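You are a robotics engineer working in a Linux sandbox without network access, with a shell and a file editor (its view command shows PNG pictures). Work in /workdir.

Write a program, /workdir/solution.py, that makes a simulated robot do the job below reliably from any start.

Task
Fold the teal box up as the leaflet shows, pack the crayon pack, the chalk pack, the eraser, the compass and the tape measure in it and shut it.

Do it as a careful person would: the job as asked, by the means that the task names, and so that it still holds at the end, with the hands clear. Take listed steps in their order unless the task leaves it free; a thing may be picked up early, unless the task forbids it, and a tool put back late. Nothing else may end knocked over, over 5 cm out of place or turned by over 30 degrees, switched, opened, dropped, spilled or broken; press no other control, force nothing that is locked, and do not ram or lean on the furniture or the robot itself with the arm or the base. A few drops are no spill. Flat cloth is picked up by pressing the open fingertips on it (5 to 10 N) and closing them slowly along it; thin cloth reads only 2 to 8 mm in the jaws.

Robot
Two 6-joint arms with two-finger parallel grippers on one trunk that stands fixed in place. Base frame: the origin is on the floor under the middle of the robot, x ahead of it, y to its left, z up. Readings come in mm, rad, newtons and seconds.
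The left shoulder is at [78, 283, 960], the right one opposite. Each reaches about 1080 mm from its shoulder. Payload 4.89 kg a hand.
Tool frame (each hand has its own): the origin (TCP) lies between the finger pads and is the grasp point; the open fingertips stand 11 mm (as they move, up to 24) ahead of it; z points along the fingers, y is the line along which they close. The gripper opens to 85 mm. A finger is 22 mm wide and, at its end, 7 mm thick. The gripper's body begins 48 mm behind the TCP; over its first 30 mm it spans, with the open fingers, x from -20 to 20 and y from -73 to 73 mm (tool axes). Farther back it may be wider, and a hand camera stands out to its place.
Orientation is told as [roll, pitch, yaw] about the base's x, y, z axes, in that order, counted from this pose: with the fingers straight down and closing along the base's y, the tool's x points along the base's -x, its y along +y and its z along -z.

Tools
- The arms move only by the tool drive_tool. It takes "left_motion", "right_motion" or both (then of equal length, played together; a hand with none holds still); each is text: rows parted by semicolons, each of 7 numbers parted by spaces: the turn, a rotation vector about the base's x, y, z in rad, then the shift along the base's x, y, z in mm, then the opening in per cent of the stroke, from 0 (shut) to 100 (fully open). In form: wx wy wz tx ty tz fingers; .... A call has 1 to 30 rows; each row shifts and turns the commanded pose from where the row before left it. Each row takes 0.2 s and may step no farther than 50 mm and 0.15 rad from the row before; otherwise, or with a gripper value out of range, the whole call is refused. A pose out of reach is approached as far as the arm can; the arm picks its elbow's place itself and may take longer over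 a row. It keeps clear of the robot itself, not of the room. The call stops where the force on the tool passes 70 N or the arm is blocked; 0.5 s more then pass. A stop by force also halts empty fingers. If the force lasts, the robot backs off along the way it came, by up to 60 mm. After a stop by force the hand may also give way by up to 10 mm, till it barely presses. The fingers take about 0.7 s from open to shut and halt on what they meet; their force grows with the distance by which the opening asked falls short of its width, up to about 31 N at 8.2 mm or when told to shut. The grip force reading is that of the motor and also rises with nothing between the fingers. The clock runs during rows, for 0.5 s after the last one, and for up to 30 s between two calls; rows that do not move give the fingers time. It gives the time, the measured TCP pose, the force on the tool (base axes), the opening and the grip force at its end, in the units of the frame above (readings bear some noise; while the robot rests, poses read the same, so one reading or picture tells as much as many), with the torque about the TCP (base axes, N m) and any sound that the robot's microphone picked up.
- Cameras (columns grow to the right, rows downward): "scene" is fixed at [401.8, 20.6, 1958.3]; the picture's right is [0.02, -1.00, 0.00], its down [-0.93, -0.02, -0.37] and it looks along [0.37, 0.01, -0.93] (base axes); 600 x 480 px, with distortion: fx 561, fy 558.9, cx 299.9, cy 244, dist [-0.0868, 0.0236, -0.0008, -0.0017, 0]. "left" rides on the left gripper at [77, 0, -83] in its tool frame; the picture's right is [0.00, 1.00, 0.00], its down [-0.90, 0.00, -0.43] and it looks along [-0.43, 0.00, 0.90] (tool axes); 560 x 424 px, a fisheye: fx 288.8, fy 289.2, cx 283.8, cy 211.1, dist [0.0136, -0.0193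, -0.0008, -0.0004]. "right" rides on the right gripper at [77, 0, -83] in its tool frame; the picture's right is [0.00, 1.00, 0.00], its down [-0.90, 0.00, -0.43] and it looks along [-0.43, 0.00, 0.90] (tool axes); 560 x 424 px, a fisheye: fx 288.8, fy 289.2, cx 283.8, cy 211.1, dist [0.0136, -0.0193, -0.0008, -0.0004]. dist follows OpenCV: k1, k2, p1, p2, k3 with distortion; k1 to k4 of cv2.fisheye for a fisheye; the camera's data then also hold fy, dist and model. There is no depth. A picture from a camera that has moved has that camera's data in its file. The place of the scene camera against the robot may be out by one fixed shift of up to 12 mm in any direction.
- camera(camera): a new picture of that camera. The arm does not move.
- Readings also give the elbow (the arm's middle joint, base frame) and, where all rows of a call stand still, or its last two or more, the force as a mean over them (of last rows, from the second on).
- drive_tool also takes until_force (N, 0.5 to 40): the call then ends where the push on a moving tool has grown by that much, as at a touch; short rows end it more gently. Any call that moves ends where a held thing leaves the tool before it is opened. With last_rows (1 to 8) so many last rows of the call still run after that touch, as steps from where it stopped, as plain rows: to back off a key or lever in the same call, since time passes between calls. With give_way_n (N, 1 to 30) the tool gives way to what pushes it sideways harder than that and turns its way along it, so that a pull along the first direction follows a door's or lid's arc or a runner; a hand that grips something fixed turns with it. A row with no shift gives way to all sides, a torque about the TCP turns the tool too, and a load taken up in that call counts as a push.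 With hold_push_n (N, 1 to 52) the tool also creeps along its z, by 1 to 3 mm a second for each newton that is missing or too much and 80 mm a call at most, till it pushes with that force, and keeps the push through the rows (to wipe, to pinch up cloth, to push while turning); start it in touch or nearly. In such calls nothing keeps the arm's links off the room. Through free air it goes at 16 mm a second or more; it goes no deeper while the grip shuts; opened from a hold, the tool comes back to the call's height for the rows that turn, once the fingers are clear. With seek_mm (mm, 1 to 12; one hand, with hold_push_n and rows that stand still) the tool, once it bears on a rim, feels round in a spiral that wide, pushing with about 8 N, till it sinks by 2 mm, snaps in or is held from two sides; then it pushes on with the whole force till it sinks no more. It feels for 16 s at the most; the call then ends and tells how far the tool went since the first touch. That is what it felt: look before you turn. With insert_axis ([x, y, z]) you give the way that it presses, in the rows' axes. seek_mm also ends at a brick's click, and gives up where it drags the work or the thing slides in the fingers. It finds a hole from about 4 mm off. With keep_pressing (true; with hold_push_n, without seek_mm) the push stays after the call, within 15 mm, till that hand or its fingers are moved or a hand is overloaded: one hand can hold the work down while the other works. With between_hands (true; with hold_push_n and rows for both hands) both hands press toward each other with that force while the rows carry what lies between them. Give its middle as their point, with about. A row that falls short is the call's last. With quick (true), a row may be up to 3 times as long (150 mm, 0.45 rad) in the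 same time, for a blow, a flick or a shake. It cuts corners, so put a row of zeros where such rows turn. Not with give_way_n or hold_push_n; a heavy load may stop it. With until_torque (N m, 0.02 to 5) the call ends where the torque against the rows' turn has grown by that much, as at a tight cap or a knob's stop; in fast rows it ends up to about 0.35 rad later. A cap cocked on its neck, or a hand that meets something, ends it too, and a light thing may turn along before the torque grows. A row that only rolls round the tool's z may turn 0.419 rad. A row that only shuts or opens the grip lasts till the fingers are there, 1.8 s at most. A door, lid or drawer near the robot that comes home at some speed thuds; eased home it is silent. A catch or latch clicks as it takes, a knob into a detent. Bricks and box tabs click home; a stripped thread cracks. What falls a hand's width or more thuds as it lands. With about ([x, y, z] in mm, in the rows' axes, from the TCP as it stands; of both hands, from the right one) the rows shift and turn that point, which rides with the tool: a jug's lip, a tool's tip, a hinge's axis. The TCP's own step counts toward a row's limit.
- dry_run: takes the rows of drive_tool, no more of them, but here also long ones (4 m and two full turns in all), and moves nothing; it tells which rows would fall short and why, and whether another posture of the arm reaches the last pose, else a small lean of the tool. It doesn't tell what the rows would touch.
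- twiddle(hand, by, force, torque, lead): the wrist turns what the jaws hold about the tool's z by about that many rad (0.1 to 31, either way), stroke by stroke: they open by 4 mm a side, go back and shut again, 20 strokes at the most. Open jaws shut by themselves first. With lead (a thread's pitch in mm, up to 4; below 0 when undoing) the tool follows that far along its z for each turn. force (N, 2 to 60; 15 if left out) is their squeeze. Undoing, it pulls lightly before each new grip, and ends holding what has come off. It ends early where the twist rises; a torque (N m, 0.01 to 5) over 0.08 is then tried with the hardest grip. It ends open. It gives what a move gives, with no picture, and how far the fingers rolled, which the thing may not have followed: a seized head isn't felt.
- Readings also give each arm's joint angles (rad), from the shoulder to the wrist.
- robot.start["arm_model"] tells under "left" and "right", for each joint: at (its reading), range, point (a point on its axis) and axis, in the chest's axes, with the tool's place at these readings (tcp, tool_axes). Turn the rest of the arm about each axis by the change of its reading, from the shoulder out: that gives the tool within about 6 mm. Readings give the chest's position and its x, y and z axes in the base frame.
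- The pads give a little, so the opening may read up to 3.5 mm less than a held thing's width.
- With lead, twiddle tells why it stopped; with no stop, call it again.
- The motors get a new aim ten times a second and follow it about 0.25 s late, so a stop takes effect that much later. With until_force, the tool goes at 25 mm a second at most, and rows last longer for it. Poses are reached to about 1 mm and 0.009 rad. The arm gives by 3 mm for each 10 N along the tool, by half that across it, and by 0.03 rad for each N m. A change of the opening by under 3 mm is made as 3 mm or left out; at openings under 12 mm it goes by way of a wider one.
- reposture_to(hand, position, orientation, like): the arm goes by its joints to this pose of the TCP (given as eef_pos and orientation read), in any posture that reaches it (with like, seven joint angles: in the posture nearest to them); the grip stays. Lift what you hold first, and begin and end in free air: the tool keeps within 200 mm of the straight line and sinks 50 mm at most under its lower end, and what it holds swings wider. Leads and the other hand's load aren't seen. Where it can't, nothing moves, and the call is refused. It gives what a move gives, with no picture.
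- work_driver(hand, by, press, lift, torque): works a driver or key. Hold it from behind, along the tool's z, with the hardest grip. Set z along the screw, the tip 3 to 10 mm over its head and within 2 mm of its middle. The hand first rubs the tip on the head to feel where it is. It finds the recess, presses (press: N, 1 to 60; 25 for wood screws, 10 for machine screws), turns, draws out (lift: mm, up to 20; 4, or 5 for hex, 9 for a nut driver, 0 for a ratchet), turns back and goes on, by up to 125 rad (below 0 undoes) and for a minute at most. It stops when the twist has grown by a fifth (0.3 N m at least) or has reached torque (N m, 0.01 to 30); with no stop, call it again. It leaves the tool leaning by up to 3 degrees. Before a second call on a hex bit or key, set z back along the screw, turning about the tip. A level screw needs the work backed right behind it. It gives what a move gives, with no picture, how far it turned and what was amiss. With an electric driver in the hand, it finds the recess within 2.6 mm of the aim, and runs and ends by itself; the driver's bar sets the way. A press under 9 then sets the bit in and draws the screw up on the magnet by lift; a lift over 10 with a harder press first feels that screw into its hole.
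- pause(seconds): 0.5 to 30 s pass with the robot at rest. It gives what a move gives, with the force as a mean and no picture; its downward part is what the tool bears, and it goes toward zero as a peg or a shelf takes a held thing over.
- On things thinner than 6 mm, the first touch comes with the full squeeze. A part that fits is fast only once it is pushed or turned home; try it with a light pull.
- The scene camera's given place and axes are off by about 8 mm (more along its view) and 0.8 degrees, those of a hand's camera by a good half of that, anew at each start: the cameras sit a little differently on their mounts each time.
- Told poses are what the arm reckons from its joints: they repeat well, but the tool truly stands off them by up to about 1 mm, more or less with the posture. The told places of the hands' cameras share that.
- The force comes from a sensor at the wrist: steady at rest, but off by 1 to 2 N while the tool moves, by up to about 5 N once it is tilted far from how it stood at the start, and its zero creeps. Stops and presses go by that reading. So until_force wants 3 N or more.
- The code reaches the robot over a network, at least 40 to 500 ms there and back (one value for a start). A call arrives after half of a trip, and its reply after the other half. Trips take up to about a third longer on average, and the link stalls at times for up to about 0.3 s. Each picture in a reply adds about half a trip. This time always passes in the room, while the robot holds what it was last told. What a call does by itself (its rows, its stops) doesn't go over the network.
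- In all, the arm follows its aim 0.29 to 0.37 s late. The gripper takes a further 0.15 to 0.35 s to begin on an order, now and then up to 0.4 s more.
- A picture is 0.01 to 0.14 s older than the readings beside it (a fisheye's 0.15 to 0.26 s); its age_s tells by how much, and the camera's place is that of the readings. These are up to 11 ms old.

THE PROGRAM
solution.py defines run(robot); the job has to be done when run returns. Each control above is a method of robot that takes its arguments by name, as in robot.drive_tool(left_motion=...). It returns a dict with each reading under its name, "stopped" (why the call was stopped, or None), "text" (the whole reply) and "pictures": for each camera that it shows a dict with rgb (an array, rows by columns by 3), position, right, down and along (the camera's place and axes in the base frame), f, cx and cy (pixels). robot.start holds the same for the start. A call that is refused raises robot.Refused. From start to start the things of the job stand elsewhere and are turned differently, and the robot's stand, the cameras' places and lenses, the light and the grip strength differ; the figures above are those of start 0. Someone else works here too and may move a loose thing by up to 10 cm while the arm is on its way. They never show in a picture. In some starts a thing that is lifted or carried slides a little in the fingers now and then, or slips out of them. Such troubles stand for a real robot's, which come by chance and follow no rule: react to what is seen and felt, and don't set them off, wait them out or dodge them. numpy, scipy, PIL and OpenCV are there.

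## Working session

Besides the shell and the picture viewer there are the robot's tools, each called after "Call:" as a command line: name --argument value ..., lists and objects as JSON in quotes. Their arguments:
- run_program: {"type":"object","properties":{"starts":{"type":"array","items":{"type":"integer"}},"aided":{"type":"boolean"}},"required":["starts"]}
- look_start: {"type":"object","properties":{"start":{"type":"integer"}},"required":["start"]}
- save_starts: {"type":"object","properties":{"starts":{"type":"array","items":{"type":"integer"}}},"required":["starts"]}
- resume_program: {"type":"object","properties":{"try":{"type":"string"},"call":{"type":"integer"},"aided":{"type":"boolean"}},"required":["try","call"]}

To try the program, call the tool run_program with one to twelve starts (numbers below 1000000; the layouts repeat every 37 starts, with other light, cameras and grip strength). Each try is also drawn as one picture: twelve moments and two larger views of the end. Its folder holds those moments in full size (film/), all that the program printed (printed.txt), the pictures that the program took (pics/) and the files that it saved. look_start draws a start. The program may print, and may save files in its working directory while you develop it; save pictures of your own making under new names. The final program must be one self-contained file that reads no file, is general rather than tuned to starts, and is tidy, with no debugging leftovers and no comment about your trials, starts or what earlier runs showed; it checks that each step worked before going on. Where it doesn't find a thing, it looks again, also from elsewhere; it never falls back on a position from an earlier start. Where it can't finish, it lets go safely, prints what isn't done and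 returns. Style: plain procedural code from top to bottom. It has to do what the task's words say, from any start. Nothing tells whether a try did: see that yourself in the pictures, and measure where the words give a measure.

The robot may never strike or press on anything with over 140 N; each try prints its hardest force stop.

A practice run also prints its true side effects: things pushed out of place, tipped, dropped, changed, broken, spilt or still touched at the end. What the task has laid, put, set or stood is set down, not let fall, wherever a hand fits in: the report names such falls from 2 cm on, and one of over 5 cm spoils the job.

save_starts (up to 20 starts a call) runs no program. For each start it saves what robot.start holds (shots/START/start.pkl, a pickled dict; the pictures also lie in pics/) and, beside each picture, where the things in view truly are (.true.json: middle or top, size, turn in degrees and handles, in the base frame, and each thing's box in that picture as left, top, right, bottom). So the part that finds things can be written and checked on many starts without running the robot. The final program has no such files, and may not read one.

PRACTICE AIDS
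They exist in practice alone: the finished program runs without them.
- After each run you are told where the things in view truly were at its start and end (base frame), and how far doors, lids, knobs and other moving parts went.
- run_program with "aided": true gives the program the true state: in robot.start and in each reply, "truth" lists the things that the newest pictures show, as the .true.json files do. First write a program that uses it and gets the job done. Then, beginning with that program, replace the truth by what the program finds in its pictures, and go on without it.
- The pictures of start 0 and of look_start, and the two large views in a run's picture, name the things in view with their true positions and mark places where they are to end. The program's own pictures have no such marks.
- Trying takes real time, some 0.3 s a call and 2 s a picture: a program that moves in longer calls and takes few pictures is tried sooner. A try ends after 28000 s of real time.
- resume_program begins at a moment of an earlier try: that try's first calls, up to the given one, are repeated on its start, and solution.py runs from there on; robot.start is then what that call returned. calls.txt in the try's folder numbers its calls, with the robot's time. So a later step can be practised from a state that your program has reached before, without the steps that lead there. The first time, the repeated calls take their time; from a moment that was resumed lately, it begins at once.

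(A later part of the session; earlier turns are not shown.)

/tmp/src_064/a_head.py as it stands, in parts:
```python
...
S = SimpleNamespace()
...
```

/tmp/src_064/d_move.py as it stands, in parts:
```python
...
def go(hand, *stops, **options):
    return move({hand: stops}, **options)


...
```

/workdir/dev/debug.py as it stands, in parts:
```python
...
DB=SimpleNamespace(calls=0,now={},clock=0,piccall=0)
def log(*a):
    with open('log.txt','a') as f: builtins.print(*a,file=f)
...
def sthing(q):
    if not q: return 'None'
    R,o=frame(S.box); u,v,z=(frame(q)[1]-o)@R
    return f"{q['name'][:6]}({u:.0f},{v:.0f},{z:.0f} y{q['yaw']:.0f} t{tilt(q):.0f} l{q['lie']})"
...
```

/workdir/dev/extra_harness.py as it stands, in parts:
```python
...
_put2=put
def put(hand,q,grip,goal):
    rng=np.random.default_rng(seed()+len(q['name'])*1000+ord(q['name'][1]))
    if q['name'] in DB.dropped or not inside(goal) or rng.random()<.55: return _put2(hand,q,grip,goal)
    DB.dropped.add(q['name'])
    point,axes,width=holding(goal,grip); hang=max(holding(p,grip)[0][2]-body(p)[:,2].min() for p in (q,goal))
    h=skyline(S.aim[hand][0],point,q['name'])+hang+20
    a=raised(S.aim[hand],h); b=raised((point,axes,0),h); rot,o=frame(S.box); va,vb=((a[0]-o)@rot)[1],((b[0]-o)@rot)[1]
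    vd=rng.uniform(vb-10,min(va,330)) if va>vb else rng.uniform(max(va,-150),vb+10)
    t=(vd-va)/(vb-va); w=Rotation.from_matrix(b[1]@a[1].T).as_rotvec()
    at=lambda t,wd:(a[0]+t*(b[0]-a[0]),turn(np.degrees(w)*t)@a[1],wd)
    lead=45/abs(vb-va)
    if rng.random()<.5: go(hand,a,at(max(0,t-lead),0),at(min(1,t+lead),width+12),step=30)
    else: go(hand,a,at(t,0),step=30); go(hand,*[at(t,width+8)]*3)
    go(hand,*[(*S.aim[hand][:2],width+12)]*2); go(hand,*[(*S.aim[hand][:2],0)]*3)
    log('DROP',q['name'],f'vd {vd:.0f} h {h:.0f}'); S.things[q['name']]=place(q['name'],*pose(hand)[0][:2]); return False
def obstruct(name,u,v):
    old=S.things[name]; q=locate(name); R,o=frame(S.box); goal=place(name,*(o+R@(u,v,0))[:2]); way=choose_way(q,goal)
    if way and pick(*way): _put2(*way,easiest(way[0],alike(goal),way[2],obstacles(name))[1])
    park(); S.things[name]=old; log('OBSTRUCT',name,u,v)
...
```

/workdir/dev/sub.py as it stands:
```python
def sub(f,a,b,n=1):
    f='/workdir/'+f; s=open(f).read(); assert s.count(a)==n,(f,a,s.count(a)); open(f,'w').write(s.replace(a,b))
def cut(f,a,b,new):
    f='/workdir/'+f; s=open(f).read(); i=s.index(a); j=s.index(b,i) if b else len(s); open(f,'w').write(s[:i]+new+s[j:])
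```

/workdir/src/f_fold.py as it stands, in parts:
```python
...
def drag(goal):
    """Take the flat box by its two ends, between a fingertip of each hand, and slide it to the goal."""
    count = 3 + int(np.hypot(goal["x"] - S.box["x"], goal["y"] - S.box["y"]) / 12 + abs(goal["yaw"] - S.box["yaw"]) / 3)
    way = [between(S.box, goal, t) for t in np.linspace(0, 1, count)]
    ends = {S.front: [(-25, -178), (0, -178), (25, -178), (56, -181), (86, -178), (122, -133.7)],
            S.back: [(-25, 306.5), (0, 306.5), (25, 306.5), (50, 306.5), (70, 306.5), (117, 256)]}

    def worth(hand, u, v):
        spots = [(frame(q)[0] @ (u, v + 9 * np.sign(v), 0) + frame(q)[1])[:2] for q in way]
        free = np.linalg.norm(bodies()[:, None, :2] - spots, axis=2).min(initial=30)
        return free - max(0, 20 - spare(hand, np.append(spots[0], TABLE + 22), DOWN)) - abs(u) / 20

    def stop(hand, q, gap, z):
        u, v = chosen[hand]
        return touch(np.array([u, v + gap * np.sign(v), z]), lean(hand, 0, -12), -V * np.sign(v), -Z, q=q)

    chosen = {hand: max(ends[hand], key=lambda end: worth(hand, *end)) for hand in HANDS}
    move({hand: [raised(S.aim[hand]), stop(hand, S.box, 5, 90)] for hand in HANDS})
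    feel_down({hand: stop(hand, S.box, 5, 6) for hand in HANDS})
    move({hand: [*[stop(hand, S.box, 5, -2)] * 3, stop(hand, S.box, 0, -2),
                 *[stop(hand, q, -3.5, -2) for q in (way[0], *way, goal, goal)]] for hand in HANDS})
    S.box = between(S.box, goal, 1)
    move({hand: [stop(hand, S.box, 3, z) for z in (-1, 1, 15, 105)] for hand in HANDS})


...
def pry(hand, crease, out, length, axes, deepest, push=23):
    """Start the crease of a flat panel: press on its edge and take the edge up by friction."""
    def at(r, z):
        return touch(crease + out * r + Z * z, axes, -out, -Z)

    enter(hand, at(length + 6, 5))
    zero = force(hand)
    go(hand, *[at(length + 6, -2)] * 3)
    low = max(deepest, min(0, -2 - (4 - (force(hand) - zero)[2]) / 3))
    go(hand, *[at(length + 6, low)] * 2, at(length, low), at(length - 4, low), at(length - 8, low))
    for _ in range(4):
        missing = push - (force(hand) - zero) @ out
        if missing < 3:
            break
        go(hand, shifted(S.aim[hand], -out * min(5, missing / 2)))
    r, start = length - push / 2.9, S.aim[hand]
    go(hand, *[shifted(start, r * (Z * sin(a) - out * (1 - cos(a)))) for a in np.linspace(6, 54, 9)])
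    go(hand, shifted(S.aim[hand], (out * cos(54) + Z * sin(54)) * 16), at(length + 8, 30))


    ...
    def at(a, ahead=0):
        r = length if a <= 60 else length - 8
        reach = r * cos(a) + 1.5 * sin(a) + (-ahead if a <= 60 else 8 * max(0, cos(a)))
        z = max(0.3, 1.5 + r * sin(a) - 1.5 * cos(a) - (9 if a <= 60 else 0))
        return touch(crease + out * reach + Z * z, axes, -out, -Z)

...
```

```bash
cd /workdir; for s in 37 38 39 41; do echo == $s; sed -n '/STAGE 5/,$p' runs/066_start$s/log.txt | grep -E "^(WAY|PUT|MEAS|PRINT)|left the tool|pick:.*UF" | cut -c1-150; grep '^CHECK' runs/066_start$s/log.txt | tail -1; done; for s in $(seq 37 48); do grep '^CHECK' runs/066_start$s/log.txt | tail -1 | sed 's/err([^)]*)//g'; done
```

```text
== 37
MEAS 278 crayon(149,510,0 y7 t0 l0) err(0.4,-0.2,0.0,-0) T0 [(58, 58), (58, 58)]
WAY ('left', array([0. , 0.2, 0. , 2. ]), 'e19.0 tw2')
PUT crayon(-39,45,3 y0 t0 l0) e18.7 True o 52.1
MEAS 294 chalk (115,371,0 y9 t0 l0) err(0.2,-0.4,0.0,-0) T0 [(52, 52), (52, 52)]
WAY ('left', array([0, 0, 0, 2]), 'e18.8 tw14')
PUT chalk (-33,-13,3 y-0 t0 l0) e14.2 True o 41.9
MEAS 311 eraser(124,-204,0 y23 t0 l0) err(-0.5,-1.3,-0.5,-0) T0 [(37, 37), (35, 37)]
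WAY ('right', array([90,  0,  6,  2]), 'e18.1 tw-80')
PUT eraser(-14,-48,3 y-0 t0 l0) e14.5 True o 62.9
MEAS 327 compas(161,-276,0 y0 t0 l0) err(0.8,-0.7,-0.5,0) T0 [(25, 25), (25, 25)]
WAY ('right', array([ 0,  0, -6,  2]), 'e18.9 tw7')
MEAS 343 compas(176,-202,0 y0 t0 l0) err(-0.2,-1.4,-0.5,0) T0 [(24, 24), (25, 25)]
WAY ('right', array([ 0,  0, -6,  2]), 'e19.0 tw2')
PUT compas(42,41,3 y30 t0 l0) e17.5 True o 54.2
MEAS 359 tape m(34,-325,5 y0 t2 l0) err(-1.5,-1.0,-5.1,0) T0 [(46, 48), (48, 48)]
WAY ('right', array([  0,   0, -12,   2]), 'e18.9 tw-6')
PUT tape m(52,-13,3 y-45 t0 l0) e13.1 True o 56.4
CHECK crayon(-39,47,3 y0 t0 l0)err(1.3,-0.5,0.0,1) T0 chalk (-33,-12,3 y-0 t0 l0)err(0.3,-0.8,0.0,0) T0 eraser(-14,-45,3 y0 t0 l0)err(0.5,-0.8,-0.5,-0) T0 compas(42,42,3 y0 t0 l0)err(-0.2,-0.2,-0.5,0) T0 tape m(52,-13,3 y0 t0 l0)err(-0.9,1.0,-0.5,0) T0
== 38
MEAS 276 crayon(56,-399,0 y81 t0 l0) err(1.9,1.2,0.0,-0) T0 [(48, 48), (58, 58)]
WAY ('left', array([ 0. , -0.2,  0. ,  2. ]), 'e18.2 tw75')
PUT crayon(39,45,3 y-0 t0 l0) e18.7 True o 51.6
MEAS 292 chalk (-18,-306,0 y9 t0 l0) err(1.8,0.9,0.0,-0) T0 [(52, 52), (52, 52)]
WAY ('left', array([0, 0, 0, 2]), 'e18.9 tw8')
PUT chalk (33,-13,3 y-0 t0 l0) e15.2 True o 42.0
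MEAS 309 eraser(144,301,0 y169 t0 l0) err(0.9,0.8,-0.5,0) T0 [(37, 37), (37, 37)]
WAY ('right', array([90,  0, -6,  2]), 'e18.3 tw63')
MEAS 325 eraser(152,239,0 y-0 t0 l0) err(0.4,-0.1,-0.5,0) T0 [(37, 37), (40, 40)]
WAY ('right', array([90,  0, -6,  7]), 'e17.3 tw70')
PUT eraser(14,-48,3 y-0 t0 l0) e15.4 True o 62.4
MEAS 341 compas(71,355,0 y0 t0 l0) err(0.8,0.3,-0.5,0) T0 [(24, 24), (24, 24)]
WAY ('right', array([0, 0, 0, 2]), 'e19.0 tw1')
PUT compas(-42,41,3 y30 t0 l0) e16.2 True o 54.0
MEAS 357 tape m(-83,426,0 y0 t0 l0) err(-0.7,-2.3,-0.5,0) T0 [(48, 48), (44, 48)]
WAY ('right', array([ 0,  0, 18,  2]), 'e19.0 tw4')
PUT tape m(-52,-13,3 y-45 t0 l0) e13.6 True o 55.9
CHECK crayon(38,47,3 y-1 t0 l0)err(1.0,0.4,0.0,1) T0 chalk (34,-13,3 y-0 t0 l0)err(0.6,0.3,0.0,0) T0 eraser(13,-48,3 y0 t0 l0)err(-0.3,0.7,-0.5,-0) T0 compas(-43,41,3 y0 t0 l0)err(-0.3,0.5,-0.5,0) T0 tape m(-51,-12,3 y0 t0 l0)err(-2.7,2.0,-0.5,0) T0
== 39
MEAS 282 crayon(92,344,0 y144 t0 l0) err(-0.1,0.8,0.0,-0) T0 [(56, 58), (47, 48)]
WAY ('left', array([0. , 0.2, 0. , 2. ]), 'e18.7 tw-23')
PUT crayon(-39,45,3 y-0 t0 l0) e18.6 True o 52.1
MEAS 298 chalk (-3,478,0 y110 t0 l0) err(-0.3,1.8,0.0,0) T0 [(52, 52), (52, 52)]
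WAY ('left', array([0, 0, 0, 2]), 'e18.2 tw-68')
PUT chalk (-33,-13,3 y-0 t0 l0) e14.4 True o 42.1
MEAS 315 eraser(12,-250,0 y99 t0 l0) err(-0.4,-0.3,-0.5,-0) T0 [(37, 40), (28, 40)]
WAY ('right', array([90,  0,  6,  2]), 'e19.0 tw3')
 m320 645s travel:513 r[ -9.4 -71.   93.8] F[ 0.2  0.1 -0.3] o0.0 Fs=90 Ns=90 Ffe=90 Nfe=90 Fbe=85 Nbe=85 fw=89 top=93 in=86 d(-0.1,0.5,0.3) stopped i
PUT eraser(-14,-48,3 y-0 t0 l0) e14.4 False o 0.0
MEAS 328 eraser(-2,-122,0 y152 t0 l0) err(-0.9,0.5,-0.5,-0) T0 [(37, 37), (40, 40)]
WAY ('right', array([ 90,   0, -12,   2]), 'e16.5 tw46')
PUT eraser(-14,-48,3 y180 t0 l0) e12.7 True o 62.4
MEAS 344 compas(-113,-288,0 y0 t0 l0) err(-1.4,0.3,-0.5,0) T0 [(24, 24), (24, 24)]
WAY ('right', array([0, 0, 0, 2]), 'e19.0 tw-4')
PUT compas(42,41,3 y30 t0 l0) e17.6 True o 54.3
MEAS 360 tape m(84,-304,0 y0 t0 l0) err(-2.6,-1.4,-0.5,0) T0 [(40, 46), (39, 48)]
WAY ('right', array([  0,   0, -18,   2]), 'e19.0 tw-2')
PUT tape m(52,-13,3 y-45 t0 l0) e14.8 True o 56.4
CHECK crayon(-40,45,3 y-0 t0 l0)err(-0.3,0.7,0.0,0) T0 chalk (-34,-12,3 y-0 t0 l0)err(-0.5,0.1,0.0,0) T0 eraser(-14,-50,3 y-0 t0 l0)err(-0.6,-0.1,-0.5,0) T0 compas(42,40,3 y0 t0 l0)err(-1.0,-0.2,-0.5,0) T0 tape m(52,-14,3 y0 t0 l0)err(-3.1,1.2,-0.5,0) T0
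== 41
MEAS 307 crayon(86,443,0 y35 t0 l0) err(1.6,1.2,0.0,1) T0 [(57, 64), (58, 58)]
WAY ('left', array([0. , 0.2, 0. , 2. ]), 'e18.6 tw35')
PUT crayon(-39,45,3 y-0 t0 l0) e18.7 True o 51.9
MEAS 323 chalk (-49,456,0 y9 t0 l0) err(1.3,1.2,0.0,-0) T0 [(52, 52), (52, 52)]
WAY ('left', array([0, 0, 0, 2]), 'e18.9 tw8')
PUT chalk (-33,-13,3 y-0 t0 l0) e14.4 True o 42.0
MEAS 340 eraser(-68,-270,0 y89 t0 l0) err(-0.3,0.1,-0.5,-1) T0 [(40, 40), (38, 40)]
WAY ('right', array([90,  0,  6,  2]), 'e18.9 tw-12')
MEAS 356 eraser(-161,-287,0 y112 t0 l0) err(0.6,0.7,-0.5,0) T0 [(40, 40), (30, 40)]
WAY ('right', array([90,  0,  6,  2]), 'e18.9 tw11')
PUT eraser(-14,-48,3 y-0 t0 l0) e14.3 True o 62.0
MEAS 372 compas(9,-273,0 y0 t0 l0) err(0.6,0.3,-0.5,0) T0 [(24, 24), (24, 24)]
WAY ('right', array([0, 0, 0, 2]), 'e18.9 tw6')
PUT compas(42,41,3 y30 t0 l0) e15.7 True o 54.3
MEAS 388 tape m(17,-360,0 y0 t0 l0) err(1.9,-0.2,-0.5,0) T0 [(48, 48), (48, 48)]
WAY ('right', array([  0,   0, -18,   2]), 'e19.0 tw-2')
PUT tape m(52,-13,3 y-45 t0 l0) e14.0 True o 55.7
CHECK crayon(-38,46,3 y-0 t0 l0)err(1.5,0.8,0.0,0) T0 chalk (-32,-13,3 y-1 t0 l0)err(2.0,0.4,0.0,1) T0 eraser(-15,-46,3 y-1 t0 l0)err(1.3,0.2,-0.5,1) T0 compas(42,42,3 y0 t0 l0)err(0.8,-0.1,-0.5,0) T0 tape m(52,-15,3 y0 t0 l0)err(2.5,-0.8,-0.5,0) T0
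CHECK crayon(-39,47,3 y0 t0 l0) T0 chalk (-33,-12,3 y-0 t0 l0) T0 eraser(-14,-45,3 y0 t0 l0) T0 compas(42,42,3 y0 t0 l0) T0 tape m(52,-13,3 y0 t0 l0) T0
CHECK crayon(38,47,3 y-1 t0 l0) T0 chalk (34,-13,3 y-0 t0 l0) T0 eraser(13,-48,3 y0 t0 l0) T0 compas(-43,41,3 y0 t0 l0) T0 tape m(-51,-12,3 y0 t0 l0) T0
CHECK crayon(-40,45,3 y-0 t0 l0) T0 chalk (-34,-12,3 y-0 t0 l0) T0 eraser(-14,-50,3 y-0 t0 l0) T0 compas(42,40,3 y0 t0 l0) T0 tape m(52,-14,3 y0 t0 l0) T0
CHECK crayon(-39,46,3 y-0 t0 l0) T0 chalk (-33,-12,3 y-1 t0 l0) T0 eraser(-13,-48,3 y0 t0 l0) T0 compas(43,40,3 y0 t0 l0) T0 tape m(53,-14,3 y0 t0 l0) T0
CHECK crayon(-38,46,3 y-0 t0 l0) T0 chalk (-32,-13,3 y-1 t0 l0) T0 eraser(-15,-46,3 y-1 t0 l0) T0 compas(42,42,3 y0 t0 l0) T0 tape m(52,-15,3 y0 t0 l0) T0
CHECK crayon(-40,47,3 y-1 t0 l0) T0 chalk (-33,-12,3 y-1 t0 l0) T0 eraser(-14,-47,3 y-0 t0 l0) T0 compas(43,41,3 y0 t0 l0) T0 tape m(53,-12,3 y0 t0 l0) T0
CHECK crayon(-39,44,3 y-2 t0 l0) T0 chalk (-32,-14,3 y-1 t0 l0) T0 eraser(-14,-49,3 y-1 t0 l0) T0 compas(43,41,3 y0 t0 l0) T0 tape m(53,-14,3 y0 t0 l0) T0
CHECK crayon(39,46,3 y-0 t0 l0) T0 chalk (33,-12,3 y-1 t0 l0) T0 eraser(16,-49,3 y-0 t0 l0) T0 compas(-42,43,3 y0 t0 l0) T0 tape m(-49,-12,3 y0 t0 l0) T0
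CHECK crayon(38,46,3 y-1 t0 l0) T0 chalk (32,-13,3 y-1 t0 l0) T0 eraser(14,-46,3 y-1 t0 l0) T0 compas(-41,41,3 y0 t0 l0) T0 tape m(-49,-12,3 y0 t0 l0) T0
CHECK crayon(38,45,3 y-1 t0 l0) T0 chalk (34,-13,3 y-1 t0 l0) T0 eraser(14,-48,3 y-1 t0 l0) T0 compas(-42,39,3 y0 t0 l0) T0 tape m(-50,-13,3 y0 t0 l0) T0
CHECK crayon(40,47,3 y-1 t0 l0) T0 chalk (32,-11,3 y-0 t0 l0) T0 eraser(15,-47,3 y-0 t0 l0) T0 compas(-42,42,3 y0 t0 l0) T0 tape m(-48,-12,3 y0 t0 l0) T0
CHECK crayon(-37,44,3 y1 t0 l0) T0 chalk (-33,-14,3 y0 t0 l0) T0 eraser(-15,-48,3 y1 t0 l0) T0 compas(43,41,3 y0 t0 l0) T0 tape m(54,-13,3 y0 t0 l0) T0
```

View /workdir/runs/066_start38/film.png

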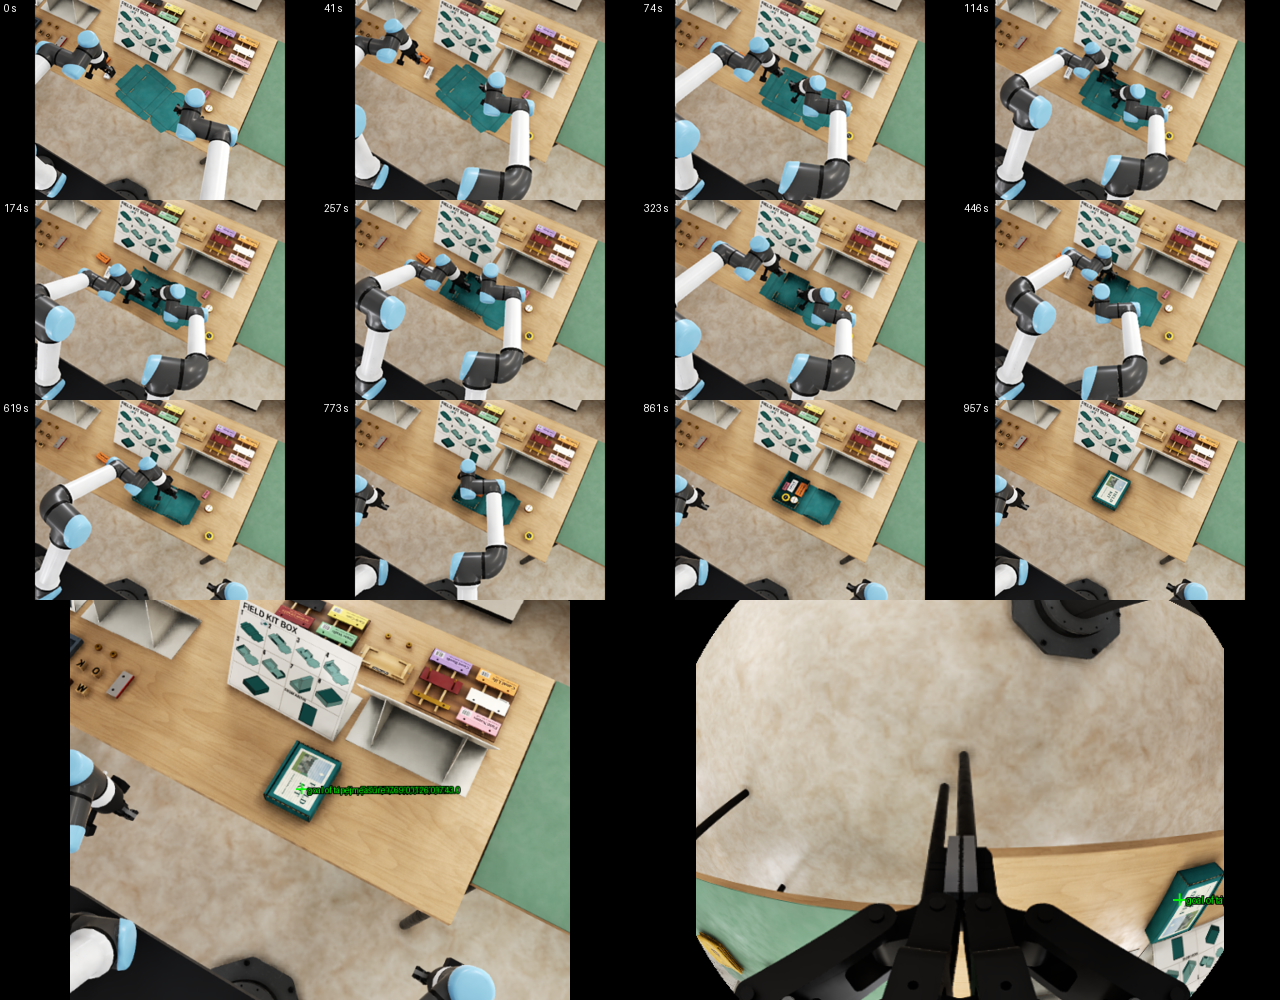

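```bash
cd /workdir/dev; python3 - <<'E'
from sub import *
f='src/f_fold.py'
sub(f,"[*[stop(hand, S.box, 5, -2)] * 3, stop(hand, S.box, 0, -2),","[*[stop(hand, S.box, 5, z) for z in (3.5, 2, 0.5, -1, -2, -2)], stop(hand, S.box, 0, -2),")
sub(f,"go(hand, *[at(length + 6, -2)] * 3)","go(hand, *[at(length + 6, z) for z in (3, 1.5, 0, -1, -2, -2)])")
s=open('extra_harness.py').read()
s=s[:s.index('def obstruct')].replace("""rng.random()<.55: return _put2(hand,q,grip,goal)
    DB.dropped.add(q['name'])
""","""rng.random()<.35: return _put2(hand,q,grip,goal)
    DB.dropped.add(q['name'])
    if rng.random()<.5:
        d=rng.uniform(-8,8,2); log('OFFSET',q['name'],d)
        r=_put2(hand,q,grip,dict(goal,x=goal['x']+d[0],y=goal['y']+d[1],yaw=goal['yaw']+rng.uniform(-5,5)))
        if r: S.things[q['name']]=goal
        return r
""").replace("vd=rng.uniform(vb-10,min(va,330)) if va>vb else rng.uniform(max(va,-150),vb+10)","vd=rng.uniform(vb-10,min(va,110)) if va>vb else rng.uniform(max(va,-90),vb+10)")
s+='''_make_room=make_room
def make_room(q):
    log('ROOM for',sthing(q)); r=_make_room(q); log('ROOM',r); return r
'''
open('extra.py','w').write(s)
E
cd ..; dev/b 5; cat dev/extra.py | head -14
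```

```text
def seed(): return int(abs(S.robot.start['left_eef_pos'][0]+S.robot.start['right_eef_pos'][1])*10)
DB.dropped=set(); DB.faults=set()
_put2=put
def put(hand,q,grip,goal):
    rng=np.random.default_rng(seed()+len(q['name'])*1000+ord(q['name'][1]))
    if q['name'] in DB.dropped or not inside(goal) or rng.random()<.35: return _put2(hand,q,grip,goal)
    DB.dropped.add(q['name'])
    if rng.random()<.5:
        d=rng.uniform(-8,8,2); log('OFFSET',q['name'],d)
        r=_put2(hand,q,grip,dict(goal,x=goal['x']+d[0],y=goal['y']+d[1],yaw=goal['yaw']+rng.uniform(-5,5)))
        if r: S.things[q['name']]=goal
        return r
    point,axes,width=holding(goal,grip); hang=max(holding(p,grip)[0][2]-body(p)[:,2].min() for p in (q,goal))
    h=skyline(S.aim[hand][0],point,q['name'])+hang+20
```

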